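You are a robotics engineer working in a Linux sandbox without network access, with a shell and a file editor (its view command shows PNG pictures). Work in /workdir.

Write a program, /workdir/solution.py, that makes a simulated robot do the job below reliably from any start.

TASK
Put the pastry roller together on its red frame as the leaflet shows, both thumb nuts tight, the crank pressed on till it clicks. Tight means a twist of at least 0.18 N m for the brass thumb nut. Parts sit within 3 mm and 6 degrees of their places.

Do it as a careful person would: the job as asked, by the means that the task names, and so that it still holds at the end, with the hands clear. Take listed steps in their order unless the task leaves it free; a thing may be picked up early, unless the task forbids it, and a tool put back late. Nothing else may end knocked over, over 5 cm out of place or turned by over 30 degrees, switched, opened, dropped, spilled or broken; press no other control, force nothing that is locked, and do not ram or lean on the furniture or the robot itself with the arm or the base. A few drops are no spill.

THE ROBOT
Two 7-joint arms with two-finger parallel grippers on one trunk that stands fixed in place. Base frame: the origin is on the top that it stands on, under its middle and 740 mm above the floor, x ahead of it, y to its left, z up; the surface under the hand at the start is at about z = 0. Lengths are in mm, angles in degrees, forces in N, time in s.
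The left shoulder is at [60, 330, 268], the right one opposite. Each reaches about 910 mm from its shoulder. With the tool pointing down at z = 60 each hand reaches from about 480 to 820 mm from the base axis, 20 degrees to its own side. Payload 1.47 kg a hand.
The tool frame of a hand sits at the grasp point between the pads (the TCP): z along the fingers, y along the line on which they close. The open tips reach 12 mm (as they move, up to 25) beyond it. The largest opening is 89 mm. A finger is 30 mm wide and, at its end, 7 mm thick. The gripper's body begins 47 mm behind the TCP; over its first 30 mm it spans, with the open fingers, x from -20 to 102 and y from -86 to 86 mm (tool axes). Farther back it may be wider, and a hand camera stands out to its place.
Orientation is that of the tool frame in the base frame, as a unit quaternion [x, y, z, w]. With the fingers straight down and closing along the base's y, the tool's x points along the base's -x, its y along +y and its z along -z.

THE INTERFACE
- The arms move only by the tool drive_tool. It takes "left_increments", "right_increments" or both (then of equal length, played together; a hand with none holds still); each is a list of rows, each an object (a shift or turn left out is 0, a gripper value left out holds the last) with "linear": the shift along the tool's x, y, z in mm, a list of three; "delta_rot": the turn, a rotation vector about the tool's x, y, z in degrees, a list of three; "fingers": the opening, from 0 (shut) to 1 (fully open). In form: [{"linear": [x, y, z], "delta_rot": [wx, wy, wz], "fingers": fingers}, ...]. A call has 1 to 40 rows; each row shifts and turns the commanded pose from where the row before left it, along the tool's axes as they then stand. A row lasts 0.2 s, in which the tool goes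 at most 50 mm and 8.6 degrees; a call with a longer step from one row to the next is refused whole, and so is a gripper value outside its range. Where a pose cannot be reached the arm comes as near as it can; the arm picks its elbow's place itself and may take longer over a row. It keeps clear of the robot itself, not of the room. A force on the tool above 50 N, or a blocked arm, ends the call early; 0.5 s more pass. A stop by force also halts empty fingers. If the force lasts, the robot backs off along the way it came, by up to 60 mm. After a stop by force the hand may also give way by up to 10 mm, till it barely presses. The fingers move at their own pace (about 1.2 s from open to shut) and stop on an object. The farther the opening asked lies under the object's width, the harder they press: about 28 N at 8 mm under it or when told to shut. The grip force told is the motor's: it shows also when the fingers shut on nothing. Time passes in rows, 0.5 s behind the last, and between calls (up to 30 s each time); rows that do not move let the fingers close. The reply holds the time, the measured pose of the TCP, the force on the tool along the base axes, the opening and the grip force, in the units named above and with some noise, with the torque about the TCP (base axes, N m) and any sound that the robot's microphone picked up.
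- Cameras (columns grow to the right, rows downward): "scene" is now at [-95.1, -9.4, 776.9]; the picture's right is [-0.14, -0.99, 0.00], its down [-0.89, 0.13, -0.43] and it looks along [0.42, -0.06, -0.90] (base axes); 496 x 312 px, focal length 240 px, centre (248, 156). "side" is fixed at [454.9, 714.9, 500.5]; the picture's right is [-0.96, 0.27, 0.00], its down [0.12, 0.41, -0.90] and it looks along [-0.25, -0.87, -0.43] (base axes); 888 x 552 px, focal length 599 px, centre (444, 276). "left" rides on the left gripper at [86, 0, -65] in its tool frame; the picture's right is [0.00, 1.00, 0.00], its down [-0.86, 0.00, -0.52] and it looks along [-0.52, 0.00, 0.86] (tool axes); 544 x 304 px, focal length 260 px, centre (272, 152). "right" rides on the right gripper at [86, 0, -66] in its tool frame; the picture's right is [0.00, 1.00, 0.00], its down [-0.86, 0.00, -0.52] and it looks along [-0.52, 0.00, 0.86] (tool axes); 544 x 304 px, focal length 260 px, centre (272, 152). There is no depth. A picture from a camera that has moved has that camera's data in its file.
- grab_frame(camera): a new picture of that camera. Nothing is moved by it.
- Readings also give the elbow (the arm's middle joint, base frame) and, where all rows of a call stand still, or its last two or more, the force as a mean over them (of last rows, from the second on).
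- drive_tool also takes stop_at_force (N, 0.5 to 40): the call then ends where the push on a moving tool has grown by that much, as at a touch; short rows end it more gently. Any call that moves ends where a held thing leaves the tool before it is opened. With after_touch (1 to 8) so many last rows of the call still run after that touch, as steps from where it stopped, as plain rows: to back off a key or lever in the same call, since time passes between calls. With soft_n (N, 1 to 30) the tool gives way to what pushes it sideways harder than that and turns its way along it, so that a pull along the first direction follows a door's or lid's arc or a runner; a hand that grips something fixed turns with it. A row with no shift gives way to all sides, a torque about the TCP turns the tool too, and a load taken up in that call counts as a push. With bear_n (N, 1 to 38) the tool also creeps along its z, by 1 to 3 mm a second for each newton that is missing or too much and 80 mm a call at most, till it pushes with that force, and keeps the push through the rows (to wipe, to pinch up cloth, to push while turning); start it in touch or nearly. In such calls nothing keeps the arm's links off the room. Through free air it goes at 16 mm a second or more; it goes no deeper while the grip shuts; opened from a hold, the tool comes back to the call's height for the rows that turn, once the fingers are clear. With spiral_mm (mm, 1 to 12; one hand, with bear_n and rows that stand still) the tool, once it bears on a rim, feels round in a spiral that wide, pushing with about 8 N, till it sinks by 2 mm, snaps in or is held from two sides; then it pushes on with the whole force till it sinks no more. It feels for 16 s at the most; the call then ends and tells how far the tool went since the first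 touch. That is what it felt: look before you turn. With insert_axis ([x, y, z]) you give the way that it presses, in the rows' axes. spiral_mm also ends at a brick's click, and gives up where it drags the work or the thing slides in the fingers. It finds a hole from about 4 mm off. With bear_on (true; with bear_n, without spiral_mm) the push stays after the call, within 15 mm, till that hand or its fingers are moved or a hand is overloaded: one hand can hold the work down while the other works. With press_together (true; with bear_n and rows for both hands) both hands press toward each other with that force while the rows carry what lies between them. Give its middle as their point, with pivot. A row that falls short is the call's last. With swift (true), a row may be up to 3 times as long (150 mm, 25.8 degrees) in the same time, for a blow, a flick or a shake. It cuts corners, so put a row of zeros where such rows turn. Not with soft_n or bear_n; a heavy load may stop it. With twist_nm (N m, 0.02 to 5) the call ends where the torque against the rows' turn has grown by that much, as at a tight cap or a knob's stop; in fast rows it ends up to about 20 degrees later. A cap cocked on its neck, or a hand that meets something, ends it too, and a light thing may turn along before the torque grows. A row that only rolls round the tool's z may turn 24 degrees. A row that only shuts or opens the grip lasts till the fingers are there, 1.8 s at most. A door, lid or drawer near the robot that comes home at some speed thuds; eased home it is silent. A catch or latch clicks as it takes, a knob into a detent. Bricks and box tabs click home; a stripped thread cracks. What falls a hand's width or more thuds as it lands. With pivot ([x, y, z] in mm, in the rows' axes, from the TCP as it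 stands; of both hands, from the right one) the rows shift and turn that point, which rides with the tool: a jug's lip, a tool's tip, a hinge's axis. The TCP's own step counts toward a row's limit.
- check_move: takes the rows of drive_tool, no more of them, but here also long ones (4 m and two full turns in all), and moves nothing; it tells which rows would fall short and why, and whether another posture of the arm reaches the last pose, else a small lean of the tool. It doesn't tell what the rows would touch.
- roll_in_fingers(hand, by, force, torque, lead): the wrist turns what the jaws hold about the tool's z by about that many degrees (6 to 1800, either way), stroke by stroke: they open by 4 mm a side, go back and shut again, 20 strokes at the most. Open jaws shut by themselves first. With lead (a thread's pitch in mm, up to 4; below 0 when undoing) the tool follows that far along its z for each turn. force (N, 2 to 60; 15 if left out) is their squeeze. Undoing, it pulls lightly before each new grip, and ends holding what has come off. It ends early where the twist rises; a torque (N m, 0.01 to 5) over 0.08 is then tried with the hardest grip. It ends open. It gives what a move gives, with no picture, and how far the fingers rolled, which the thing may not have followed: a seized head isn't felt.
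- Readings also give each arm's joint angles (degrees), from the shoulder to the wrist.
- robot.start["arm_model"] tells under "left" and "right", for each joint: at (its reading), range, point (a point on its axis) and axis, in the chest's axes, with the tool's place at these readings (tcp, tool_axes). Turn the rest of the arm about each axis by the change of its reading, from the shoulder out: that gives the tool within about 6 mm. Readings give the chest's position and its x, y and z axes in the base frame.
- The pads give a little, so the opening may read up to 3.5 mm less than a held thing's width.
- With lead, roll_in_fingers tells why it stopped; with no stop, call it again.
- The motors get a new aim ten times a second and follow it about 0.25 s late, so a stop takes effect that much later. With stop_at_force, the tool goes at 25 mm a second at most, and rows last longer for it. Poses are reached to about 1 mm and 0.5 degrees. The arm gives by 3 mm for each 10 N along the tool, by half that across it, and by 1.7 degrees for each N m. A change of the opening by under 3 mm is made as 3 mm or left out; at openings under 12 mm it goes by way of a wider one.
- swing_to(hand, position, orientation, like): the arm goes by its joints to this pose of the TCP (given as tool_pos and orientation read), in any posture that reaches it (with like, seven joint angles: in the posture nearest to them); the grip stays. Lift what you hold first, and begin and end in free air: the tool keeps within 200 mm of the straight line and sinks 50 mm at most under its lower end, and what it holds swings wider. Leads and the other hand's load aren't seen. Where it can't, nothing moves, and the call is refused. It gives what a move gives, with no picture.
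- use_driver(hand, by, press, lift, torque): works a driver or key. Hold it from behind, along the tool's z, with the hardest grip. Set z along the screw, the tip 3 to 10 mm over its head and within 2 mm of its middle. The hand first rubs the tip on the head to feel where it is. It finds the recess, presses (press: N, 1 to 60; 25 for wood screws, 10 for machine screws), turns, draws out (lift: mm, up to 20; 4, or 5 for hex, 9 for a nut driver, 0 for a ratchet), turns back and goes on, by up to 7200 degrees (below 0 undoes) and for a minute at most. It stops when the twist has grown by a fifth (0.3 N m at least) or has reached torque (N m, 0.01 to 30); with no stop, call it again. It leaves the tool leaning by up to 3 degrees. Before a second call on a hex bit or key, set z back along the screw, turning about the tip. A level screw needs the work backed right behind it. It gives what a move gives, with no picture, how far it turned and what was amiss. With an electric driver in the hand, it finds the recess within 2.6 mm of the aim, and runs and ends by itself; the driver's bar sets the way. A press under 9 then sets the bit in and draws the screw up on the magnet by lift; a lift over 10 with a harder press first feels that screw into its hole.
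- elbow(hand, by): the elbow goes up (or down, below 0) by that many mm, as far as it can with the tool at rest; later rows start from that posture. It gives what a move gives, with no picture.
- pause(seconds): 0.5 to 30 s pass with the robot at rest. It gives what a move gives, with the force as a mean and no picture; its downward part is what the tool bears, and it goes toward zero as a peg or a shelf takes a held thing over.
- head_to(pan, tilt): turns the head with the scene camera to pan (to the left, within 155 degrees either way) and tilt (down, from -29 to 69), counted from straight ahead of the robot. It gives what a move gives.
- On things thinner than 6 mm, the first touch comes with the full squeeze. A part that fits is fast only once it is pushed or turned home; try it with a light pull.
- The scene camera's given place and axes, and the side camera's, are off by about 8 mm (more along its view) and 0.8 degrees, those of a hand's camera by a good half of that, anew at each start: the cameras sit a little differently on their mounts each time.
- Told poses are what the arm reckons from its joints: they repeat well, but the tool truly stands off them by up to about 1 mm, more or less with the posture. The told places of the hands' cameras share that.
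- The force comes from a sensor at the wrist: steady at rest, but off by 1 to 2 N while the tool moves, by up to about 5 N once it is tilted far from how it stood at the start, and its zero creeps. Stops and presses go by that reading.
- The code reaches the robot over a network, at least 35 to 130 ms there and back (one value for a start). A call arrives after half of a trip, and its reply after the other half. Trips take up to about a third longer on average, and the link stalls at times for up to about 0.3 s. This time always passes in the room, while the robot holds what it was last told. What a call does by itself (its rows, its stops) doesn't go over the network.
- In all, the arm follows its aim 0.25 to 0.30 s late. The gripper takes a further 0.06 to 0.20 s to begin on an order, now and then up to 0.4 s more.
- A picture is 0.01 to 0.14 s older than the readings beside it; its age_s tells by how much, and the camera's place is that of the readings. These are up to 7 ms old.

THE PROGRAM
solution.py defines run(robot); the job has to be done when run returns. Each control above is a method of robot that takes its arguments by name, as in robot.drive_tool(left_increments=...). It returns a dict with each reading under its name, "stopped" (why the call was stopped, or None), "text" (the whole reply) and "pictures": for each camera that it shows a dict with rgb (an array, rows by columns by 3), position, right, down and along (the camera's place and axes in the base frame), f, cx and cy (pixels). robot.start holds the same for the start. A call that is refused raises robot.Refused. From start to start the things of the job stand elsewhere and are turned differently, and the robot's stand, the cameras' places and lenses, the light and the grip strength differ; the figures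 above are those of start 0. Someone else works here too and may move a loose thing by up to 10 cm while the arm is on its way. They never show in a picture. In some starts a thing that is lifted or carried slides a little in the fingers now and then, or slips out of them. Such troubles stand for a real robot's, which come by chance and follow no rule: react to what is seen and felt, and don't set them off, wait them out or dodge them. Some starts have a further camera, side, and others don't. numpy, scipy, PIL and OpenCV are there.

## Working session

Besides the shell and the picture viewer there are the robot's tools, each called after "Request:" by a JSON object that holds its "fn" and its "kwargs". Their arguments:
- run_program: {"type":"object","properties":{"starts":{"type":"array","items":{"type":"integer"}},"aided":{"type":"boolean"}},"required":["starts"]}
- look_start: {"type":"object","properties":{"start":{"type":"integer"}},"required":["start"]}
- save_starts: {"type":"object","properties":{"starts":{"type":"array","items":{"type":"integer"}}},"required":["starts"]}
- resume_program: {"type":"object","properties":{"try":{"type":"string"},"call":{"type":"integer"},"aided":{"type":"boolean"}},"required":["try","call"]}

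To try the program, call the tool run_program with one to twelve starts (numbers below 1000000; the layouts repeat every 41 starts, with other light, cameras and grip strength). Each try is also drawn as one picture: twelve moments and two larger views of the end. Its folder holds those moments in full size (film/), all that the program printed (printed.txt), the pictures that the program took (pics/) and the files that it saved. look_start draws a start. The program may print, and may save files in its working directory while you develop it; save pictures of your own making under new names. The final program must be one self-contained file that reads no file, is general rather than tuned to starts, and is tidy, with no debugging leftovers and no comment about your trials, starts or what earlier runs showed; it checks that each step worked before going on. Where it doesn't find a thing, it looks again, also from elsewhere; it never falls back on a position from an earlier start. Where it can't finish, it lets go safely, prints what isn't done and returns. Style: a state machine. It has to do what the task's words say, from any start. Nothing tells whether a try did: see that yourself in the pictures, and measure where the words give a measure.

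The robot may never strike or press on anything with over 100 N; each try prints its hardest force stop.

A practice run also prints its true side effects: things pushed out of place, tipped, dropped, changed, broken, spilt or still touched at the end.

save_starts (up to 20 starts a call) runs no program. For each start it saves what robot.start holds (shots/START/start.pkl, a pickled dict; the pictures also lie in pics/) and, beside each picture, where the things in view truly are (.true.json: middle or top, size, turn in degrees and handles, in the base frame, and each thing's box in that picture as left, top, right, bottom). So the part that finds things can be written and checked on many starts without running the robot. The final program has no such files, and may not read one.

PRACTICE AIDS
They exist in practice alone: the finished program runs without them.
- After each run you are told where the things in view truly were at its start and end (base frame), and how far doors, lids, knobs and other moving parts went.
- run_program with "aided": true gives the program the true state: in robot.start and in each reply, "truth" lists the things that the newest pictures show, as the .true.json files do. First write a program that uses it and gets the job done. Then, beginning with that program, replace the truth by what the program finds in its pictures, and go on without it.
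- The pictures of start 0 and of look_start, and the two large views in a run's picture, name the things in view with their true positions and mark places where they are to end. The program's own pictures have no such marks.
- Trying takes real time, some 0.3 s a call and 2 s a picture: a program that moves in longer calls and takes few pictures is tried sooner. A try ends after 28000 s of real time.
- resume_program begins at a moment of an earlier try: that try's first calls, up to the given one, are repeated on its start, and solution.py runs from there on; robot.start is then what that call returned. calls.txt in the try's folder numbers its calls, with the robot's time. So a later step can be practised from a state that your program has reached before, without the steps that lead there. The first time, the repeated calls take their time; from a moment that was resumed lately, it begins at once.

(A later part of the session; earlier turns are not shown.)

```bash
cd /workdir && sed -n 1,330p src/80_job.py
```

```text
# ---------------------------------------------------------------- the job

SURVEY = (("left", 260), ("right", -240), ("right", -420), ("right", -600), ("left", 90), ("left", -80))
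FLOORS = (130, 180, 225, 280, 340)
NEAR_BY = np.array([1.5, 1.5, 0.2, 0.0, 0.0, 0.4])
IN_NOTCHES = np.array([1.0, 2.0, 0.5, 0.0, 0.0, 0.0])
IN_PLACE = np.array([0.6, 0.6, 3.0, 1.0, 1.0, 1.0])
IN_HAND = np.array([1.5, 0.0, 1.5, 0.0, 2.0, 0.0])
PATIENCE = 24
THREAD, LEAD, TIGHT = 7.3, 1.25, 0.26


def viewpoint(target, yaw, lean, distance):
    """The pose from which a hand camera looks at a spot; the lean is a rotation vector."""
    back = distance * np.array([0.34, 0, -0.94]) - CAMERA_IN_TOOL[:3, 3]
    return shift(*target) @ spin(lean) @ spin(Z * yaw) @ FINGERS_DOWN @ shift(*back)


def viewpoints(obstacles, arm, target, distance):
    """The easiest viewpoint on each side of a spot with its cost, the easiest first."""
    hinge = unit(np.cross(Z, target - arm.kinematics.shoulder))
    found = []
    for yaw in (90, 180, -90, 0):
        tools = [(abs(lean) / 12, viewpoint(target, yaw, lean * hinge, distance + abs(lean)))
                 for lean in (0, -15, 15, -30, 30, -42)]
        found.append(min(((obstacles.cost(arm, tool, 0) + extra, tool) for extra, tool in tools), key=first_of))
    return sorted((option for option in found if option[0] < 12), key=first_of)


class Job:
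    """The state machine.  Each state is a method that does its part and returns the next state."""

    def __init__(self, robot):
        self.arms = {hand: Arm(robot, hand) for hand in ("left", "right")}
        self.room, self.steps, self.views = Room(), leaflet_steps(), []
        self.arm, self.parked, self.refusal = self.arms["left"], set(), robot.Refused
        self.pick = self.hold = self.target = self.last_seen = self.stuck = None
        self.begin_step()

    def begin_step(self):
        """Forgets what went wrong with the step before."""
        self.setbacks, self.vain_searches, self.fastened = 0, 0, False
        self.mistaken, self.failed_picks, self.failed_grips = [], [], []

    def run(self, state):
        last_resorts = iter([self.give_up, self.give_up, self.withdraw])
        while state is not None:
            checkpoint(self, state)  #dev
            try:
                state = state()
            except (Trouble, self.refusal) as trouble:
                print(f"{self.step.label}: {trouble}")
                self.setbacks += 1
                state = self.recover if self.setbacks < PATIENCE else next(last_resorts, None)
        for step in self.steps[len(self.room.built):]:
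            print(f"Not done: {step.label}")

    @property
    def step(self):
        return self.steps[min(len(self.room.built), len(self.steps) - 1)]

    @property
    def both(self):
        """The arms, the working one first."""
        return sorted(self.arms.values(), key=lambda arm: arm is not self.arm)

    # ------------------------------------------------------------ moving and looking

    def way_to(self, arm, goal, *onward):
        """A way that rises as far as it must to keep clear of everything, or None."""
        obstacles, ways = self.room.obstacles(), []
        hand = hand_shape(round(max(arm.opening, 45)))

        def gap(tools):
            loads = [obstacles.load_clearance(self.step.kind, tool @ self.hold) for tool in tools if self.hold is not None]
            return min(loads + [obstacles.clearance(hand, tool) for tool in tools])

        def above(tool):
            tools = [raised(tool, height) for height in sorted({max(floor, tool[2, 3]) for floor in FLOORS})]
            return [tool for tool in tools if arm.kinematics.best(tool)[1] < math.inf]

        starts, ends = above(arm.aim) or [arm.aim], above(goal)
        for start, end in sorted(itertools.product(starts, ends), key=lambda pair: pair[0][2, 3] + pair[1][2, 3]):
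            arc = arm.arc(start, end)
            ways.append((-min(gap([start] + arc), 22), [start] + arc + [goal]))
            if sum(option[0] <= -22 for option in ways) == 3:
                break
        ways = [way for narrowness, way in sorted(ways, key=first_of) if narrowness < -4]
        return next((way for way in ways[:3:2] if arm.reaches(*way, *onward)), None)

    def travel(self, goal, *onward, opening=None):
        """Takes the working arm to a pose; False if there is no way there and onward."""
        way = self.way_to(self.arm, goal, *onward)
        log("travel", self.arm.hand, goal[:3, 3], way and round(way[0][2, 3]))  #dev
        if way is not None:
            self.parked.discard(self.arm)
            for leg in np.array_split(way, math.ceil(len(way) / 12)):
                self.arm.go(*leg, opening=opening, rest=2 * np.array_equal(leg[-1], goal))
                self.arm.raise_elbow()
        return way is not None

    def work_with(self, arm):
        """Parks the other arm at its side of the table; the left one swings, which keeps its elbow off the wall."""
        for other in set(self.arms.values()) - self.parked - {arm}:
            self.arm = other
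            if other.hand == "left":
                goal = flat(310, np.clip(self.room.frame[1, 3] + 660, 310, 600), 330, 210) @ FINGERS_DOWN
                there = other.swing(goal) or self.travel(goal)
            else:
                goal = flat(300, -700, 330, 122) @ FINGERS_DOWN
                there = self.travel(goal) or other.swing(goal)
            if not there:
                raise Trouble(f"the {other.hand} arm can't get out of the way")
            self.parked.add(other)
        self.arm = arm

    def look(self):
        view = self.arm.look()
        if view.camera.calibrated:
            self.room.note_wood(view)
        return view

    def look_at(self, target, distance, count):
        """Views of a spot from so many sides, by the arm that has it easiest."""
        obstacles, views = self.room.obstacles(), []
        options = [(cost + 3 * (arm is not self.arm) + 9 * (not arm.camera.calibrated), arm, tool)
                   for arm in self.both for cost, tool in viewpoints(obstacles, arm, target, distance)]
        for _, arm, tool in sorted(options, key=first_of)[:count + 2]:
            if len(views) < count:
                self.work_with(arm)
                views += [self.look()] if self.travel(tool, opening=0) else []
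        return views

    def missing(self, kind):
        """How many parts of a kind are still needed and not known to lie anywhere."""
        needed = sum(step.kind is kind for step in self.steps[len(self.room.built):])
        return needed - len(self.room.lying(kind))

    def missing_kinds(self):
        return [kind for kind in dict.fromkeys(step.kind for step in self.steps) if self.missing(kind) > 0]

    def note_things(self, sightings, views, least):
        """Notes missing parts that were sighted; of two that claim one spot the likelier counts."""
        room = self.room
        for sighting in sorted(sightings, key=lambda found: -found.merit):
            kind, rivals = sighting.kind, [thing for thing in room.loose if overlap(thing, sighting)]
            log("sighting", kind.name, sighting.spot, sighting.place[2, :3], sighting.merit, len(rivals))  #dev
            if (sighting.merit > least and self.missing(kind) > 0 and not room.is_in_the_work(sighting)
                    and all(kind.gap(sighting.place, place) > 5 for place in self.mistaken)
                    and all(thing.kind is not kind
                            and Sighting(thing.kind, thing.place, views).merit < sighting.merit - 0.1 for thing in rivals)):
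                room.loose = [thing for thing in room.loose if thing not in rivals] + [Thing(kind, sighting.place)]

    def confirm(self, thing, views):
        """Fits a loose thing to views; gives how it shows in the last of them."""
        others = self.room.shapes()
        fit = Fit(thing.kind.shape, thing.place, views, thing.slack, others=others, reaches=(6, 4, 2.5, 1.5))
        sighting = Sighting(thing.kind, fit.place, views[-1:], others=others, reaches=(2.5, 1.5))
        log("confirm", thing.kind.name, sighting.spot, fit.moved, np.array([sighting.merit, sighting.likeness, fit.support, fit.detail, fit.seen, sighting.filled, sighting.apart]))  #dev
        if sighting.likeness > 0.3:
            thing.lies_at(fit.place)
        return sighting

    def sight_on_frame(self, views):
        """Where the views show the part on its way or in its place, if they do, and whether it is home."""
        step, room = self.step, self.room
        best = None
        for short, roll in itertools.product(np.arange(0, step.entry + 1, 5), step.rolls):
            sighting = Sighting(step.kind, room.frame @ step.short_by(short, roll), views, IN_PLACE, room.shapes())
            best = sighting if best is None or sighting.likeness > best.likeness else best
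            if best.likeness > 0.7:
                break
        short = (inverse(room.frame) @ best.place - step.place)[:3, 3] @ step.back
        log("on frame", short, best.fit.moved, np.array([best.likeness, best.fit.support, best.fit.detail, best.fit.seen, best.filled]))  #dev
        if best.likeness < 0.52:
            return None, False
        return best.place, short < step.leeway and abs(best.fit.moved[0]) < 2.4

    def lose(self, spot):
        """Notes that the part is no longer where it was, but somewhere near a spot."""
        self.last_seen, self.hold = spot * (1, 1, 0), None
        self.setbacks += 1

    def forget(self, thing):
        """Notes that a loose part doesn't lie as it was taken to."""
        self.room.loose.remove(thing)
        self.mistaken.append(thing.place)
        self.lose(thing.spot)

    def check_load(self):
        """Looks whether the part is still in the fingers and how it lies there; gives the view."""
        arm, kind, width, view = self.arm, self.step.kind, self.pick.grip.width, self.look()
        pads, expected = arm.tool @ shift(z=tip_reach(width) - 6), arm.tool @ self.hold
        if not arm.holds(width):
            self.lose(carry(expected, kind.shape.middle))
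            raise Trouble("it slipped out of the fingers")

        def slid(doubt, z=0, turn=0):
            guess = pads @ nudge((0, 0, z, 0, turn, 0)) @ inverse(pads) @ expected
            sighting = Sighting(kind, guess, [view], IN_HAND, others, pivot=pads, reaches=(6, 4, 2.5, 1.5, 1.5))
            return sighting.likeness - doubt, inverse(pads) @ sighting.place @ inverse(expected) @ pads

        others = self.room.shapes()
        options = [slid(0)]
        if options[0][0] < 0.58:
            options += [slid(0.1, z=z) for z in (-5, 5, 10)]
            options += [slid(0.2, turn=side * turn) for turn in (10, 22, 36, 52, 70, 88) for side in (-1, 1)]
        likeness, slide = max(options, key=first_of)
        log("load", arm.opening, np.array([options[0][0], likeness]), *[np.r_[s[[0, 2], 3], turn_of(s)[1]] for s in (options[0][1], slide)])  #dev
        if abs(turn_of(slide)[1]) < 4:
            sunk = slide[2, 3] - slide[0, 3] * np.divide(*carry(inverse(pads), view.eye[:3, 3])[::-2])
            slide = shift(z=sunk * (abs(sunk) > 2))
        if likeness > 0.35:
            self.hold = inverse(arm.tool) @ pads @ slide @ inverse(pads) @ expected
            if np.abs(slide - np.eye(4)).max() > 0.01: log("  SLID", slide[2, 3], turn_of(slide)[1])  #dev
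        view.load = [(kind.shape, arm.tool @ self.hold)]
        return view

    def is_askew(self):
        """Whether the part lies so far off its planned grip that it can't be put on."""
        off = self.hold @ self.pick.grip.tool
        return norm(turn_of(off)) > 12 or norm(off[:3, 3]) > 9

    def goal(self, distance):
        """The tool's pose when the part is so far short of its place."""
        return self.target @ self.step.short_by(distance) @ inverse(self.hold)

    def shortfall(self):
        """How far the part in the fingers is short of its place."""
        return (inverse(self.target) @ self.arm.tool @ self.hold - self.step.place)[:3, 3] @ self.step.back

    def let_go(self):
        self.arm.grip(self.pick.grip.width + 7)
        self.arm.drive(rest=1)
        self.hold = self.target = None

    # ------------------------------------------------------------ states: getting to know the place

    def survey(self):
        """Looks over the table with both hand cameras and finds the frame."""
        self.views = []
        for hand, y in SURVEY:
            self.arm = arm = self.arms[hand]
            goal = viewpoint((320, y, 0), 90, -20 * X, 370)
            if not self.views and arm.drive(raised(arm.aim, 330), opening=0):
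                arm.swing(goal)
            arm.go(*arm.arc(arm.aim, goal), opening=0, rest=1)
            self.views.append(arm.look())
            self.room.note_wood(self.views[-1])
        frames = search(FRAME, self.views)
        if not frames:
            self.setbacks += PATIENCE // 3
            raise Trouble("the red frame is not to be seen")
        self.room.frame = frames[0].place
        self.room.outline()
        return self.calibrate

    def calibrate(self):
        """Looks at the frame from three sides with each hand, which tells how the cameras truly sit."""
        room = self.room
        for arm in self.arms.values():
            self.work_with(arm)
            options = viewpoints(room.obstacles(), arm, carry(room.frame, (-15, 0, 40)), 285)[:3]
            for _, tool in sorted(options, key=lambda option: arm.kinematics.best(option[1])[0][6]):
                if self.travel(tool):
                    self.views.append(arm.look())
        sighting = calibrate(room.frame, showing(self.views, FRAME.shape, room.frame))
        log("frame", sighting.place[:3, 3], yaw_of(sighting.place), sighting.fit.support, *[arm.camera.error for arm in self.arms.values()])  #dev
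        if sighting.fit.support < 0.45:
            raise Trouble("the red frame can't be measured")
        room.frame, room.measured = sighting.place, True
        room.bare[:] = False
        for view in self.views:
            room.note_wood(view)
        sightings = [found for kind in self.missing_kinds() for found in room.search_table(kind, self.views, False)]
        self.note_things(sightings, self.views, 0.42)
        room.outline()
        self.views = []
        self.begin_step()
        return self.choose

    def find(self):
        """Takes stock where a part was last seen; while it is missing, looks all round the frame and on it."""
        kind, room, doubt = self.step.kind, self.room, 0.07 * self.vain_searches
        targets = [(x, y, 0) for y in (0, -240, 240, -380, 380) for x in (-170, 90)] + [(0, 0, DECK_Z)]
        targets = list(carry(room.frame, targets))
        if self.last_seen is not None:
            targets = [self.last_seen] + sorted(targets, key=lambda target: norm(target - self.last_seen))
        for target in targets:
            self.last_seen, views = target, self.look_at(target, 300, 2)
            self.last_seen, known = None, room.lying(kind)
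            if not views:
                continue
            room.review(views, target)
            sightings = [found for lost in self.missing_kinds() for found in room.search_table(lost, views, True)]
            if self.missing(kind) > 0 and room.is_over_frame(target, 50):
                if self.sight_on_frame(views)[0] is not None:
                    return self.inspect
                sightings += [found for found in room.search_frame(kind, views)
                              if found.merit > 0.62 - doubt and len(views) > 1]
            self.note_things(sightings, views, 0.5 - doubt)
            room.note_strays(views, target)
            if self.missing(kind) < 1 or any(thing not in known for thing in room.lying(kind)):
                return self.choose
            strays = [thing for thing in room.loose if isinstance(thing, Stray) and thing.colour == kind.marks[0][0]]
            if self.setbacks < PATIENCE // 2 and self.reach_to_shove(strays):
                return self.shove
        self.mistaken = []
        self.vain_searches += 1
        self.setbacks += PATIENCE // 4
        raise Trouble("it is not to be found")

    # ------------------------------------------------------------ states: fetching a part

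    def reach(self, picks):
        """Brings a hand in front of the first pick that it can get to; False if there is none."""
        ruled_out = list(self.failed_picks)
        for pick in picks:
            if (pick.arm, pick.grip) not in self.failed_grips and not any(pick.is_like(other) for other in ruled_out):
                log("try", self.step.label, pick.direct, pick.arm.hand, pick.cost, pick.thing.spot, pick.tool[:3, 2], pick.opening, getattr(pick, "way", ""))  #dev
                self.work_with(pick.arm)
                if self.travel(pick.tool @ shift(z=-105), pick.tool, opening=pick.opening):
                    self.pick = pick
                    return True
                ruled_out.append(pick)
        return False

    def reach_to_take(self, things):
```

```bash
cd /workdir && sed -n 330,660p src/80_job.py
```

```text
    def reach_to_take(self, things):
        return self.reach(ranked_picks(self.room, self.both, self.step, things, haste=5 * self.setbacks))

    def reach_to_shove(self, things):
        options = [shove for thing in things for shove in shoves(self.room, self.both, thing)]
        return self.reach(sorted(options, key=lambda shove: shove.cost))

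    def choose(self):
        """Goes for a part of the next step; one that has fallen on the frame comes first."""
        things = self.room.lying(self.step.kind)
        if self.setbacks >= PATIENCE:
            raise Trouble("it has been tried too often")
        if not things or self.last_seen is not None:
            return self.find
        if self.reach_to_take([thing for thing in things if thing.spot[2] > DECK_Z]) or self.reach_to_take(things):
            return self.approach
        self.failed_grips = []
        if self.reach_to_shove(self.room.round_about(things)):
            return self.shove
        self.failed_picks = []
        self.forget(things[0])
        raise Trouble("no hand can get at it")

    def shove(self):
        """Slides a thing that can't be gripped, or that is in the way, to where there is room."""
        arm, shove = self.arm, self.pick
        self.failed_picks.append(shove)
        self.room.loose.remove(shove.thing)
        self.lose(shove.thing.spot + shove.way / 2)
        if arm.drive(shove.tool, stride=5, stop_at_force=6):
            arm.drive(shift(*shove.way) @ shove.tool, stride=5, stop_at_force=10)
            arm.go(shift(*-5 * unit(shove.way)) @ arm.aim)
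        arm.go(arm.aim @ shift(z=-60), stride=12)
        return self.choose

    def approach(self):
        """Makes sure that the part still lies there, and comes down round it."""
        arm, pick, thing = self.arm, self.pick, self.pick.thing
        above, views = arm.aim, [self.look()]
        there = self.confirm(thing, views).merit > 0.5 - 0.07 * self.vain_searches
        if there:
            arm.go(pick.tool @ shift(z=-40), rest=2)
            sighting = self.confirm(thing, views + [self.look()])
            there = sighting.merit > 0.3 or sighting.likeness > 0.55
        if not there:
            self.forget(thing)
            arm.go(above)
            return self.choose
        if not (arm.step_to(pick.tool @ shift(z=-8), stride=5, stop_at_force=8)
                and arm.step_to(pick.tool, stride=3, stop_at_force=8)):
            self.fail_pick("the fingers met something on the way down")
        log("at grasp", (inverse(pick.tool) @ arm.tool)[:3, 3], arm.force)  #dev
        return self.grasp

    def fail_pick(self, reason):
        self.failed_picks.append(self.pick)
        self.last_seen = self.pick.thing.spot * (1, 1, 0)
        raise Trouble(reason)

    def shut(self):
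        """Shuts the fingers on the part."""
        self.arm.grip(0)
        self.arm.drive(rest=2)
        if not self.arm.holds(self.pick.grip.width) or self.arm.opening > self.pick.grip.width + 3:
            self.fail_pick("the fingers did not close on it")

    def grasp(self):
        """Shuts the fingers, measures how the part lies in them and lifts it."""
        arm, pick, kind = self.arm, self.pick, self.step.kind
        self.shut()
        lay, pinched = pick.thing.place @ pick.twin, arm.tool @ inverse(pick.grip.tool)
        expected = flat(*pinched[:2, 3], lay[2, 3], turn_of(pinched @ inverse(lay))[2]) @ pose(turn=lay[:3, :3])
        fit = Fit(kind.shape, expected, [self.look()], (1.5, 1.5, 0.1, 0, 0, 0.7), reaches=(5, 3, 1.5, 1.5))
        log("gripped", arm.opening, arm.force, fit.moved, np.array([fit.support, fit.detail, fit.seen]))  #dev
        self.hold = inverse(arm.tool) @ fit.place
        self.room.loose.remove(pick.thing)
        self.mistaken = []
        aside = way_out(self.room.obstacles(), kind, fit.place, arm.tool, pick.grip.width)
        log("aside", aside)  #dev
        arm.go(shift(z=7) @ arm.aim, shift(*aside + 7 * Z) @ arm.aim, stride=7)
        arm.go(shift(z=45) @ arm.aim, stride=20, rest=1)
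        self.check_load()
        return self.offer if pick.direct and not self.is_askew() else self.set_down

    def set_down(self):
        """Puts the part on a free spot of the table."""
        arm, step, planned = self.arm, self.step, self.hold
        self.setbacks += 1
        for place in itertools.islice(stopovers(self.room, self.both, step, planned, self.pick.grip.width), 12):
            tool = place @ inverse(planned)
            if self.travel(shift(z=65) @ tool, tool):
                self.check_load()
                swung = norm(turn_of(inverse(planned) @ self.hold)) > 12
                if swung and self.setbacks < PATIENCE:
                    return self.set_down
                if arm.drive(shift(z=12) @ tool, stride=5, stop_at_force=5):
                    arm.step_to(shift(z=-2) @ tool, stride=2, stop_at_force=5)
                log("set down", (arm.tool - tool)[:3, 3], arm.force)  #dev
                self.let_go()
                if swung or not step.kind.can_rest(place):
                    self.last_seen = place[:3, 3] * (1, 1, 0)
                else:
                    self.room.loose.append(Thing(step.kind, step.kind.grounded(place)))
                arm.go(arm.aim @ shift(z=-50), stride=20)
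                return self.choose
        raise Trouble("there is no free spot for it")

    # ------------------------------------------------------------ states: putting a part on

    def close_in(self, gap, stride):
        """Brings the part so near to where it first meets the work."""
        if not self.arm.step_to(self.goal(self.step.entry + gap), stride=stride, stop_at_force=8):
            raise Trouble("it met something in front of its place")

    def offer(self):
        """Brings the part in front of its place and measures the frame from there."""
        arm, step, frame = self.arm, self.step, self.room.frame
        places = [frame @ step.short_by(short) for short in (step.entry + 45, step.release)]
        if not self.travel(*(place @ inverse(self.hold) for place in places)):
            self.failed_grips.append((arm, self.pick.grip))
            raise Trouble("the arm can't reach its place")
        views = [self.check_load()]
        if not self.is_askew():
            self.target = frame
            self.close_in(14, stride=5)
            views.append(self.check_load())
        if self.is_askew():
            raise Trouble("it has swung in the fingers")
        others = self.room.shapes()[1:]
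        guide, place, slack = (FRAME_PINS, frame, NEAR_BY) if step.kind is not CRANK else (*others.pop(2), IN_NOTCHES)
        fit = Fit(guide, place, views, slack, frame @ shift(*step.place[:3, 3]), others + [(FRAME_BODY, frame)], (6, 4, 2.5, 1.5))
        log("target", fit.moved, np.array([fit.support, fit.seen]))  #dev
        if fit.support > 0.3:
            self.target = fit.place @ inverse(place) @ frame
        for distance in (8, 3):
            self.close_in(distance, stride=3)
            log("aim", (arm.tool - self.goal(step.entry + distance))[:3, 3], turn_of(arm.tool @ inverse(self.goal(0))))  #dev
        return self.put_on

    @property
    def put_on(self):
        """The state that takes the part the rest of its way."""
        return {NUT: self.screw, CRANK: self.press}.get(self.step.kind, self.lower)

    def sink(self, end):
        """Moves the part on till it is so far short of its place; False if it meets something."""
        mouth = self.step.entry - 22
        for distance, stride in ((max(mouth, end), 2), (min(end + 6, mouth), 5), (end, 2)):
            if end <= distance < self.shortfall() - 1:
                free = self.arm.step_to(self.goal(distance), stride=stride, stop_at_force=6)
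                log("sink", self.shortfall(), (self.arm.tool - self.goal(self.shortfall()))[:2, 3], self.arm.force, self.arm.torque, free)  #dev
                if not free:
                    return False
        return True

    def push(self, force, **options):
        """Presses the part toward its place."""
        arm = self.arm
        axis = -self.step.back @ (inverse(self.target) @ arm.aim)[:3, :3]
        arm.drive(rest=8, bear_n=force, insert_axis=axis.tolist(), **options)
        arm.aim = pose(arm.tool[:3, 3], arm.aim[:3, :3])

    def feel(self, force=5):
        """Feels round for the holes; True if the part went on."""
        arm, before = self.arm, self.shortfall()
        jam = arm.tool[:3, 3]  #dev
        self.push(force, spiral_mm=4)
        self.target = shift(*(arm.tool - self.goal(self.shortfall()))[:3, 3]) @ self.target
        log("feel", self.shortfall(), arm.tool[:3, 3] - jam, arm.stopped)  #dev
        return self.shortfall() < before - 1.5 and norm((self.target - self.room.frame)[:3, 3]) < 7

    def work_on(self, end, enough):
        """Sinks the part, feeling for the holes wherever it is stopped farther short than is enough."""
        for _ in range(6):
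            if self.sink(end) or self.shortfall() < enough or not self.arm.holds(self.pick.grip.width):
                return
            if not self.feel():
                break
        if self.shortfall() > enough + 1.5 and self.arm.holds(self.pick.grip.width):
            raise Trouble("it does not go on")

    def lower(self):
        """Lowers the part over its posts or into its notches."""
        self.work_on(self.step.release or -1.5, self.step.release + 2)
        if self.step.kind in (DRIVE_ROLLER, TOP_ROLLER) and self.arm.holds(self.pick.grip.width):
            return self.centre
        self.let_go()
        return self.withdraw_from_part

    def centre(self):
        """Feels how far a roller can slide between its blocks, and leaves it in the middle."""
        arm, axis, ends = self.arm, self.target[:3, 1], []
        start = shift(z=2) @ pose(arm.tool[:3, 3], arm.aim[:3, :3])
        for side in (-1, 1):
            arm.go(start, stride=2, rest=1)
            if not arm.drive(shift(*side * 8 * axis) @ start, stride=1, stop_at_force=5):
                ends.append((arm.tool - start)[:3, 3] @ axis)
            log("end", ends, arm.force)  #dev
        middle = shift(*axis * (np.mean(ends) if len(ends) == 2 else 0)) @ start
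        arm.go(middle, stride=2, rest=1)
        arm.step_to(shift(z=-2) @ middle, stride=1, stop_at_force=6)
        log("centred", (inverse(self.room.frame) @ arm.tool @ self.hold)[:3, 3])  #dev
        self.let_go()
        return self.withdraw_from_part

    def screw(self):
        """Sets the nut on its stud and the open fingers evenly round it."""
        self.work_on(-1.5, THREAD + 2)
        centred = self.target @ self.step.short_by(self.shortfall()) @ self.pick.grip.tool
        held = self.arm.holds(self.pick.grip.width)
        self.let_go()
        return self.tighten if held and self.arm.step_to(centred, stride=2, stop_at_force=8) else self.withdraw_from_part

    def tighten(self):
        """Turns the nut down till it takes the torque."""
        arm = self.arm
        for _ in range(5):
            arm.raise_elbow()
            arm.call("roll_in_fingers", by=750, lead=LEAD, torque=TIGHT)
            log("rolled", arm.tool[:3, 3], arm.force, arm.torque, arm.joints)  #dev
            self.fastened = "torque asked for" in (arm.stopped or "")
            if self.fastened:
                break
        return self.withdraw_from_part

    def press(self):
        """Slides the crank onto its stub and presses till it clicks."""
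        arm = self.arm
        self.sink(2)
        self.push(10)
        log("pushed", self.shortfall(), arm.force)  #dev
        if self.shortfall() > 5 and not self.feel(10):
            raise Trouble("it does not go on")
        for force in (17, 23, 28, 33):
            if not arm.heard_click:
                self.push(force)
                log("pushed", self.shortfall(), arm.force, arm.opening)  #dev
        if not arm.heard_click:
            raise Trouble("it does not click")
        self.fastened = True
        self.let_go()
        return self.withdraw_from_part

    def withdraw_from_part(self):
        """Backs the open hand off the part."""
        self.last_seen = carry(self.room.frame, self.step.place[:3, 3])
        self.arm.go(self.arm.aim @ shift(z=-50), stride=12)
        self.arm.go(raised(self.arm.aim, STUD_Z + 45), opening=self.pick.grip.width + 30, rest=1)
        return self.inspect

    def inspect(self):
        """Looks whether the part sits in its place."""
        step, room = self.step, self.room
        place, home = self.sight_on_frame([self.look()])
        if not home:
            views = self.look_at(carry(room.frame, step.place[:3, 3]), 230, 2)
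            place, home = self.sight_on_frame(views or [self.look()])
        if place is None:
            self.lose(carry(room.frame, step.place[:3, 3]))
            raise Trouble("it is not in its place")
        self.last_seen = None
        if not home or step.kind in (NUT, CRANK) and not self.fastened:
            self.stuck = Thing(step.kind, place)
            return self.regrip
        room.built.append((step.kind, room.frame @ step.place))
        self.begin_step()
        return self.choose if len(room.built) < len(self.steps) else self.withdraw

    def regrip(self):
        """Takes hold of a part that has stayed on its way, to go on with it."""
        self.setbacks += 2
        self.last_seen = self.stuck.spot
        for pick in sorted(direct_picks(self.room, self.both, self.step, self.stuck), key=lambda option: option.cost):
            self.work_with(pick.arm)
            if self.setbacks < PATIENCE and self.travel(pick.tool @ shift(z=-60), pick.tool, opening=pick.opening):
                self.pick = pick
                if not self.arm.step_to(pick.tool, stride=4, stop_at_force=8):
                    self.fail_pick("the fingers met something on the way down")
                self.shut()
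                self.hold, self.target, self.last_seen = inverse(pick.grip.tool), self.room.frame, None
                return self.put_on
        raise Trouble("it has stuck on its way")

    # ------------------------------------------------------------ states: troubles and the end

    def back_off(self):
        """Draws the hand out of where it is, the way it came."""
        arm = self.arm
        if self.hold is None:
            if arm.squeeze > 5 and arm.opening > 1 and self.pick:
                arm.grip(max(self.pick.opening, arm.opening + 7))
            away = arm.aim @ shift(z=-60)
        elif self.target is not None:
            away = self.goal(self.step.entry + 30)
        else:
            away = shift(z=40) @ arm.aim
        self.target = None
        if arm.aim[2, 3] < 260:
            arm.drive(away, stride=5, stop_at_force=25)
        arm.raise_elbow()

    def recover(self):
        """Frees the hand and takes up the step anew."""
        self.back_off()
        if not self.room.measured:
            return self.survey
        if len(self.room.built) == len(self.steps):
            return self.withdraw
        if self.hold is not None:
            self.check_load()
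        return self.choose if self.hold is None else self.set_down

    def give_up(self):
        """Lets go safely."""
        self.back_off()
        if self.hold is not None:
            self.set_down()
        return self.withdraw

    def withdraw(self):
        """Takes the hands clear of the work."""
        if self.room.frame is not None:
            self.work_with(None)
        return None


def run(robot):
    job = Job(robot)
    job.run(job.survey)
```

```bash
cd /workdir && cat dev/build.py dev/logwrap.py dev/x.py dev/x_drop.py dev/t_plan.py dev/lab.py dev/ed.py dev/seg.sh; ls dev runs
```

```text
import glob,sys,re
def source(upto='99',dev=True):
    s=''.join(open(f).read() for f in sorted(glob.glob('/workdir/src/*.py')) if f.split('/')[-1][:2]<=upto)
    return s if dev else ''.join(l for l in s.splitlines(True) if not l.rstrip().endswith('#dev'))
if __name__=='__main__':
    # build.py final | dev [resume-checkpoint] [extra files]
    if sys.argv[1]=='final': s=source(dev=False)
    else:
        s=source()+'\n'+open('/workdir/dev/logwrap.py').read()
        for f in sys.argv[2:]: s+='\n'+(f'RESUME={f!r}\n' if f.endswith('.pkl') else open(f).read())
    open('/workdir/solution.py','w').write(s.rstrip()+'\n')
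    compile(s,'solution.py','exec')
import sys as _sys, pickle as _pickle, time as _time, traceback as _tb, os as _os
_shots=[]; _calls=[]; _t0=_time.time(); RESUME=None; SPY=None; _base=0
class _Spy:
    def __init__(s,robot): s._r=robot; s.start=robot.start; s.Refused=robot.Refused; s.n=0; s.last=dict(robot.start)
    def __getattr__(s,name):
        f=getattr(s._r,name)
        def g(**kw):
            t=_time.time(); rep=f(**kw); s.n+=1
            rd={k:v for k,v in rep.items() if k!='pictures'}
            if 'left_tool_pos' in rep: s.last=rd
            _calls.append((s.n,name,kw,rd,_time.time()-t))
            if name=='grab_frame': _shots.append((s.n,kw['camera'],rep['pictures'][kw['camera']],{**{k:v for k,v in s.last.items() if k!='pictures'},'truth':rep.get('truth')}))
            if name=='check_move':
                if 'every row' not in rep['text']: print(f'  [{s.n}] check:',rep['text'][:200].replace('\n',' '))
            elif name!='grab_frame':
                for l in rep['text'].split('\n'):
                    if not l.startswith(('clock','left_','right_','chest','head','left joints allow','right joints allow','stops so far','truth','hardest press')): print(f'  [{s.n}] TEXT',l[:260])
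            return rep
        return g
def log(*a):
    print(f'  [{SPY.n}]',*[round(float(x),2) if isinstance(x,(float,np.floating)) else x for x in a])
def _fixed():
    g=globals(); return {k:v for k,v in g.items() if isinstance(v,(Kind,Shape)) or (isinstance(v,type) and v.__module__==Job.__module__)}
def checkpoint(job,state):
    print(f'[{SPY.n}] t={SPY.last["clock"]:.0f} == {state.__name__} ({job.step.label})')
    ids={id(v):k for k,v in _fixed().items()}; ids[id(SPY)]='SPY'; ids[id(SPY.Refused)]='REFUSED'; ids[id(job.steps)]='STEPS'
    for k in _fixed().values():
        if isinstance(k,Kind): ids.setdefault(id(k.shape),('shape',[n for n,v in _fixed().items() if v is k][0]))
    class P(_pickle.Pickler):
        def persistent_id(s,o): return ids.get(id(o))
    _os.makedirs('cp',exist_ok=True)
    if not job.views or state.__name__!='calibrate': P(open(f'cp/{SPY.n:04d}_{state.__name__}.pkl','wb')).dump(job)
def restore(path,spy=None):
    class U(_pickle.Unpickler):
        def find_class(s,m,n): return Exception if n=='Refused' else super().find_class(m,n)
        def persistent_load(s,k): return (spy.Refused if spy else Exception) if k=='REFUSED' else spy if k=='SPY' else leaflet_steps() if k=='STEPS' else globals()[k[1]].shape if isinstance(k,tuple) else globals()[k]
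    return U(open(path,'rb')).load()
def main(robot):
    if RESUME:
        old=restore(RESUME,robot); n,name=_os.path.basename(RESUME)[:-4].split('_',1); robot.n=int(n)
        job=old
        for k,v in FRESH().items(): job.__dict__.setdefault(k,v)
        EXPERIMENT(job,name)
    else:
        job=Job(robot); job.run(job.survey)
def FRESH(): return {}
def EXPERIMENT(job,name): job.run(getattr(job,name))
def run(robot):
    global SPY
    out=_sys.stdout; _sys.stdout=open('out.txt','w',buffering=1); SPY=_Spy(robot)
    np.set_printoptions(precision=2,suppress=True,linewidth=200)
    try: main(SPY)
    except Exception: _tb.print_exc(file=_sys.stdout)
    finally:
        print('clock',SPY.last['clock'],'real',round(_time.time()-_t0),'cpu',round(_time.process_time()))
        _sys.stdout.close(); _sys.stdout=out
        _pickle.dump(_shots,open('pics.pkl','wb')); _pickle.dump(_calls,open('log.pkl','wb'))
        print(''.join(open('out.txt').readlines()[-3:])[-300:])
STEPS_MORE=1
def EXPERIMENT(job,name):
    n=len(job.room.built)+STEPS_MORE; choose=Job.choose
    def stop(self): return self.withdraw if len(self.room.built)>=n else choose(self)
    stop.__name__='choose'; Job.choose=stop
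    job.run(getattr(job,name))
_rng=None; DROP_P=dict(lift=0.10,travel=0.25,offer=0.08); _dropped={}
def _maybe(job,where):
    global _rng
    if _rng is None: _rng=np.random.default_rng(int(abs(job.room.frame[1,3]*1000)))
    if _dropped.get(job.step.label) or _rng.random()>DROP_P[where]: return False
    _dropped[job.step.label]=True; print('FORCED DROP',where,job.step.label); return True
_offer=Job.offer
def offer(self):
    arm=self.arm; w=self.pick.grip.width
    if _maybe(self,'lift'):
        arm.drive(shift(z=_rng.uniform(0,30))@arm.aim@spin(unit(_rng.normal(size=3)*(1,1,0))*_rng.uniform(15,35)))
        arm.grip(w+14); arm.drive(rest=3); arm.grip(0); arm.drive(rest=2); self.check_load()
    elif _maybe(self,'travel'):
        arm.drive(raised(arm.aim,_rng.uniform(130,230))@spin(unit(_rng.normal(size=3)*(1,1,0))*_rng.uniform(0,15)))
        d=unit((self.room.frame[:3,3]-arm.aim[:3,3])*(1,1,0))
        arm.drive(shift(*d*50)@arm.aim,stride=20,opening=w+14); arm.drive(rest=3); arm.grip(0); arm.drive(rest=2); self.check_load()
    elif _maybe(self,'offer'):
        self.travel(shift(*_rng.normal(size=2)*18,_rng.uniform(0,30))@self.room.frame@self.step.short_by(self.step.entry+45)@inverse(self.hold))
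        arm.grip(w+14); arm.drive(rest=3); arm.grip(0); arm.drive(rest=2); self.check_load()
    return _offer(self)
Job.offer=offer
exec(open('/workdir/dev/lab.py').read())
NAMES={'bearing block':BLOCK,'roller spacer':SPACER,'wooden drive roller':DRIVE_ROLLER,'white top roller':TOP_ROLLER,'roller bridge':BRIDGE,'brass thumb nut':NUT,'feed chute':CHUTE,'roller crank':CRANK}
def true_place(t):
    k=NAMES[t['name']]; yaw=t['yaw']+{BLOCK:90,SPACER:90,DRIVE_ROLLER:0,TOP_ROLLER:0,BRIDGE:90,NUT:0,CHUTE:90,CRANK:0}[k]
    P=flat(0,0,0,yaw)@k.rests[0]; P[:2,3]+=(np.array(t['centre'])-carry(P,k.shape.middle))[:2]
    return k,P
class FakeRobot:
    def __init__(s,n): s.start=dict(start(n)); s.start.setdefault('stopped',None); s.start.setdefault('text','')
def fake(s):
    r=FakeRobot(s); arms=[Arm(r,'left'),Arm(r,'right')]
    room=Room(); T=things(s)
    lf=[t for t in T if t['name']=='pastry roller leaflet']
    if lf: fx,fy=lf[0]['centre'][0]-279,lf[0]['centre'][1]; fx=290 if fx<315 else 340
    else: fx,fy={3:(340,-360),5:(290,-130),29:(340,-290)}[s]
    w=[t for t in T if t['name']=='wooden drive roller'][0]
    ly=fy; fy=w['centre'][1]+147
    room.frame=flat(fx,fy,0,0)
    room.loose=[Thing(*true_place(t)) for t in T if t['name'] in NAMES]
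    x,y=CELLS[...,0],CELLS[...,1]
    room.bare=(y>fy-390)&(x<fx+375)&~((abs(y-ly)<215)&(x>fx+180))&~((y>fy+420)&(x>fx+170))&(STANDS.distance(CELLS)>3)
    room.outline()
    return room,arms,w['centre'][1]-fy
if __name__=='__main__':
  for s in eval(sys.argv[1]):
    room,arms,dy=fake(s); t0=time.time(); line=''
    for step in leaflet_steps():
        ths=[t for t in room.loose if t.kind is step.kind]
        if not ths: line+=' ?'; continue
        p=next(ranked_picks(room,arms[::-1],step,ths),None)
        if p is None: line+=f' {step.kind.name[:2]}XXXX{ths[0].spot[:2].round()}'; p=Pick(arms[0],ths[0],0,0,0,0)
        elif p.direct: line+=f' {step.kind.name[:2]}{p.arm.hand[0].upper()}{p.cost:.0f}'*int(p.cost>6 or p.arm.hand=='left')
        else:
            room.loose.remove(p.thing)
            so=next(stopovers(room,sorted(arms,key=lambda a:a is not p.arm),step,inverse(p.grip.tool),p.grip.width),None)
            ok=so is not None and any(q.cost<DETOUR for q in direct_picks(room,arms,step,Thing(step.kind,so)))
            room.loose.append(p.thing)
            line+=f' {step.kind.name[:2]}~{p.arm.hand[0].upper()}{p.cost-DETOUR:.0f}/{np.degrees(np.arccos(-p.tool[2,2])):.0f}w{p.grip.width:.0f}'+('' if ok else 'NOSTOP' if so is None else 'UNHANDY')
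        room.loose.remove(p.thing); room.built.append((step.kind,room.frame@step.place))
    print(s,room.frame[:2,3],'%.0f %.0fs'%(dy,time.time()-t0),line,flush=True)
import sys,time; sys.path.insert(0,'/workdir/dev')
from show import *
import build
exec(compile(build.source('89')+open('/workdir/dev/logwrap.py').read(),'SRC','exec'))
np.set_printoptions(precision=2,suppress=True,linewidth=170)
def views_of(run,cams=None):
    cams=cams or {'left':Camera(),'right':Camera()}; out=[]
    for n,h,p,rd in load(run):
        tool=pose(rd[h+'_tool_pos'],Rotation.from_quat(rd[h+'_orientation']).as_matrix())
        v=View(p,cams[h],tool,rd[h+'_grip_width']); v.n=n; v.hand=h; out.append(v)
    return out,cams
def classmap(v):
    im=np.zeros(v.size+(3,),np.uint8)+np.uint8((255,0,255))
    for k,c in dict(wood=(150,110,70),red=(255,0,0),blue=(0,0,255),dark=(0,0,0),pale=(230,230,230),gold=(255,255,0)).items(): im[v.colours[k]]=c
    f=v.fingers(1)&~v.fingers(-1); im[f]=(0,255,0)
    return im
def overlay(fit,size=420,pad=14):
    ims=[]
    for e in fit.edges:
        if len(e.pixels)<5: continue
        lo=np.maximum(e.pixels.min(0)-pad,0).astype(int); hi=(e.pixels.max(0)+pad).astype(int); sc=size/max(hi-lo)
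        im=cv2.resize(e.view.rgb[lo[1]:hi[1],lo[0]:hi[0]],None,fx=sc,fy=sc,interpolation=cv2.INTER_CUBIC)
        for p,o,d,c in zip(e.pixels,e.outline,e.offsets,e.contrast):
            good=abs(d)<0.9 and c>0.3
            cv2.circle(im,tuple(np.round(((p-lo+.5)*sc-.5)*16).astype(int)),18,((0,255,0) if o else (0,255,255)) if good else (255,0,255),-1,cv2.LINE_AA,4)
        ims.append(im)
    return ims
def edit(p,pairs):
    p='/workdir/src/'+p; s=open(p).read()
    for a,b in pairs:
        if isinstance(a,tuple):
            i=s.index(a[0]); j=s.index(a[1],i) if a[1] else len(s); s=s[:i]+b+s[j:]
        else:
            assert s.count(a)==1,(a,s.count(a)); s=s.replace(a,b)
    open(p,'w').write(s)
#!/bin/bash
# seg.sh RUN from to [exclude]
awk -v a=$2 -v b=$3 '{ if (match($0,/\[[0-9]+\]/)) { n=substr($0,RSTART+1,RLENGTH-2)+0 } if (n>=a && n<=b) print }' /workdir/runs/$1/out.txt | grep -v "${4:-zzzz}" | sed 's/; the commanded pose.*//; s/stopped in row/row/; s/the force on the tool changed by as much as was asked/touch/; s/  */ /g' | cut -c1-${5:-150}
dev:
base.py
bench.py
bshow.py
build.py
e1.py
e2.py
e3.py
e_survey.py
ed.py
exp.py
frames.pkl
g1.py
g2.py
g3.py
geo.py
kin0.py
kin1.py
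lab.py
logwrap.py
mont.py
moves.py
par.pkl
par2.pkl
plotlay.py
seg.sh
show.py
src_026
src_029
src_031
t_cal.py
t_find.py
t_fing.py
t_grips.py
t_map.py
t_plan.py
t_room.py
t_stock.py
tr.py
truth.py
v.py
x.py
x_drop.py

runs:
002_start1
004_start0
005_start0
006_start0
007_start0
008_start0
009_start1
009_start3
009_start4
010_start0
011_start0
012_start0
013_start0
014_start0
015_start0
016_start10
016_start13
016_start18
016_start2
016_start22
016_start27
016_start3
016_start30
016_start5
016_start7
017_start0
017_start1
017_start2
018_start2
019_start0
019_start1
019_start2
019_start3
020_start0
020_start2
020_start4
020_start5
021_start0
022_start0
023_start0
024_start0
025_start0
026_start1
026_start2
026_start3
026_start4
026_start5
026_start6
026_start7
026_start8
027_start2
027_start3
027_start5
027_start7
028_start11
028_start12
028_start14
028_start9
029_start15
029_start16
029_start17
029_start19
029_start20
029_start21
029_start23
029_start24
030_start16
031_start25
031_start26
031_start28
031_start29
031_start31
031_start32
031_start33
031_start34
032_start35
032_start36
032_start37
032_start38
032_start39
032_start60
032_start63
032_start68
```

```bash
cd /workdir && dev/seg.sh 032_start63 500 620 "sighting\|review" 230 | head -70; ls runs/032_start63/cp | tail -30
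```

```text
 [500] TEXT row 9 (left hand): touch
 [500] set down [ 0.6 -1.19 0.07] [0.9 0.1 0.9]
[503] t=762 == choose (upper right block)
 [503] try upper right block False right 15.84 [260. -70. 7.75] [-0. -0.5 -0.87] 73.5 
 [506] travel right [260. -11.29 118.48] 330
[508] t=775 == approach (upper right block)
 [509] confirm bearing block [260.47 -72.25 6.78] [ 0.46 -1.75 -0.54 0. -0. 0.41] [0.84 0.84 0.86 0.67 1. 0.97 0.99]
 [511] confirm bearing block [260.89 -72.38 7.06] [ 0.33 -0.28 -0.58 0. -0. -0.02] [0.83 0.83 0.82 0.68 1. 0.98 0.99]
 [513] at grasp [-0.33 -0.25 -0.22] [ 0.5 -0.4 0. ]
[513] t=782 == grasp (upper right block)
 [516] gripped 54.8 [ 0.4 -0.3 0.3] [-0.2 0.58 -0.04 0. -0. -0.27] [0.74 0.66 0.63]
 [516] aside [0. 0. 0.]
 [519] load 54.8 [0.77 0.77] [-0.01 0.08 0.19] [-0.01 0.08 0.19]
[519] t=787 == set_down (upper right block)
 [520] travel right [249.58 -52.47 89.63] 130
 [523] load 54.8 [0.81 0.81] [ 0.25 -0.12 0.77] [ 0.25 -0.12 0.77]
 [525] TEXT row 9 (right hand): touch
 [525] set down [-1.28 0.67 -0.23] [ 0.4 -0.7 1.1]
[528] t=803 == choose (upper right block)
 [528] try upper right block True right 0.47 [260. -70. 15.] [-0. -0. -1.] 32 
 [529] check: right hand would fall short: row 1 (row 1: the arm would meet the other arm; short by 16.0 mm and 0.0 degrees; another posture of the arm reaches the last pose)
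 [530] check: right hand would fall short: row 1, 2, 3, 4, 5 (row 1: the arm would meet the other arm; short by 67.0 mm and 0.0 degrees; another posture of the arm reaches the last pose)
 [530] travel right [260. -70. 148.] None
 [530] try upper right block True right 1.85 [260. -70. 15.] [ 0. 0. -1.] 32 
 [531] check: right hand would fall short: row 1, 2, 3 (row 1: the arm would meet the other arm; short by 16.0 mm and 0.0 degrees; another posture of the arm reaches the last pose)
 [532] check: right hand would fall short: row 1, 2, 3, 4, 5, 6, 7 (row 1: the arm would meet the other arm; short by 67.0 mm and 0.0 degrees; another posture of the arm reaches the last pose)
 [532] travel right [260. -70. 148.] None
 [532] try upper right block False left 11.11 [260. -70. 15.] [ 0. 0. -1.] 32.0 
 [533] check: right hand would fall short: row 1 (row 1: the arm would meet the other arm; short by 16.0 mm and 0.0 degrees; another posture of the arm reaches the last pose)
 [534] check: right hand would fall short: row 1 (row 1: the arm would meet the other arm; short by 67.0 mm and 0.0 degrees; another posture of the arm reaches the last pose)
 [534] travel right [ 300. -700. 330.] None
 [535] TEXT right hand out of reach, approached as far as the arm can: row 2 (row 2: the arm would meet the other arm; short by 20.0 mm and 0.0 degrees)
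 [536] TEXT right hand out of reach, approached as far as the arm can: row 1 (row 1: the arm would meet the other arm; short by 41.0 mm and 0.0 degrees)
upper right block: the right arm can't get out of the way
[536] t=806 == recover (upper right block)
 [537] TEXT right hand out of reach, approached as far as the arm can: row 1 (row 1: the arm would meet the other arm; short by 5.0 mm and 0.0 degrees)
[537] t=807 == choose (upper right block)
 [537] try upper right block True right 0.47 [260. -70. 15.] [-0. -0. -1.] 32 
 [538] check: right hand would fall short: row 1, 2 (row 1: the arm would meet the other arm; short by 16.0 mm and 0.0 degrees; another posture of the arm reaches the last pose)
 [539] check: right hand would fall short: row 1, 2, 3, 4 (row 1: the arm would meet the other arm; short by 66.0 mm and 0.0 degrees; another posture of the arm reaches the last pose)
 [539] travel right [260. -70. 148.] None
 [539] try upper right block True right 1.85 [260. -70. 15.] [ 0. 0. -1.] 32 
 [540] check: right hand would fall short: row 1, 2, 3 (row 1: the arm would meet the other arm; short by 16.0 mm and 0.0 degrees; another posture of the arm reaches the last pose)
 [541] check: right hand would fall short: row 1, 2, 3, 4, 5, 6 (row 1: the arm would meet the other arm; short by 66.0 mm and 0.0 degrees; another posture of the arm reaches the last pose)
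 [541] travel right [260. -70. 148.] None
 [541] try upper right block False left 11.11 [260. -70. 15.] [ 0. 0. -1.] 32.0 
 [542] check: right hand would fall short: row 1 (row 1: the arm would meet the other arm; short by 16.0 mm and 0.0 degrees; another posture of the arm reaches the last pose)
 [543] check: right hand would fall short: row 1 (row 1: the arm would meet the other arm; short by 66.0 mm and 0.0 degrees; another posture of the arm reaches the last pose)
 [543] travel right [ 300. -700. 330.] None
 [544] TEXT right hand out of reach, approached as far as the arm can: row 1 (row 1: the arm would meet the other arm; short by 37.0 mm and 0.0 degrees)
 [545] TEXT right hand out of reach, approached as far as the arm can: row 1 (row 1: the arm would meet the other arm; short by 42.0 mm and 0.0 degrees)
upper right block: the right arm can't get out of the way
[545] t=810 == recover (upper right block)
 [546] TEXT right hand out of reach, approached as far as the arm can: row 1 (row 1: the arm would meet the other arm; short by 5.0 mm and 0.0 degrees)
[546] t=810 == choose (upper right block)
 [546] try upper right block True right 0.47 [260. -70. 15.] [-0. -0. -1.] 32 
 [547] check: right hand would fall short: row 1, 2 (row 1: the arm would meet the other arm; short by 16.0 mm and 0.0 degrees; another posture of the arm reaches the last pose)
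 [548] check: right hand would fall short: row 1, 2, 3, 4 (row 1: the arm would meet the other arm; short by 66.0 mm and 0.0 degrees; another posture of the arm reaches the last pose)
 [548] travel right [260. -70. 148.] None
 [548] try upper right block True right 1.85 [260. -70. 15.] [ 0. 0. -1.] 32 
 [549] check: right hand would fall short: row 1, 2, 3 (row 1: the arm would meet the other arm; short by 16.0 mm and 0.0 degrees; another posture of the arm reaches the last pose)
 [550] check: right hand would fall short: row 1, 2, 3, 4, 5, 6 (row 1: the arm would meet the other arm; short by 66.0 mm and 0.0 degrees; another posture of the arm reaches the last pose)
 [550] travel right [260. -70. 148.] None
 [550] try upper right block False left 11.11 [260. -70. 15.] [ 0. 0. -1.] 32.0 
 [551] check: right hand would fall short: row 1 (row 1: the arm would meet the other arm; short by 16.0 mm and 0.0 degrees; another posture of the arm reaches the last pose)
 [552] check: right hand would fall short: row 1 (row 1: the arm would meet the other arm; short by 66.0 mm and 0.0 degrees; another posture of the arm reaches the last pose)
 [552] travel right [ 300. -700. 330.] None
 [553] TEXT right hand out of reach, approached as far as the arm can: row 1 (row 1: the arm would meet the other arm; short by 37.0 mm and 0.0 degrees)
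 [554] TEXT right hand out of reach, approached as far as the arm can: row 1 (row 1: the arm would meet the other arm; short by 42.0 mm and 0.0 degrees)
upper right block: the right arm can't get out of the way
0600_choose.pkl
0608_recover.pkl
0609_choose.pkl
0617_recover.pkl
0618_choose.pkl
0626_recover.pkl
0627_choose.pkl
0635_recover.pkl
0636_choose.pkl
0644_recover.pkl
0645_choose.pkl
0653_recover.pkl
0654_choose.pkl
0662_recover.pkl
0663_choose.pkl
0671_recover.pkl
0672_choose.pkl
0680_recover.pkl
0681_choose.pkl
0689_recover.pkl
0690_choose.pkl
0698_recover.pkl
0699_choose.pkl
0707_recover.pkl
0708_choose.pkl
0716_give_up.pkl
0717_withdraw.pkl
0721_give_up.pkl
0722_withdraw.pkl
0726_withdraw.pkl
```

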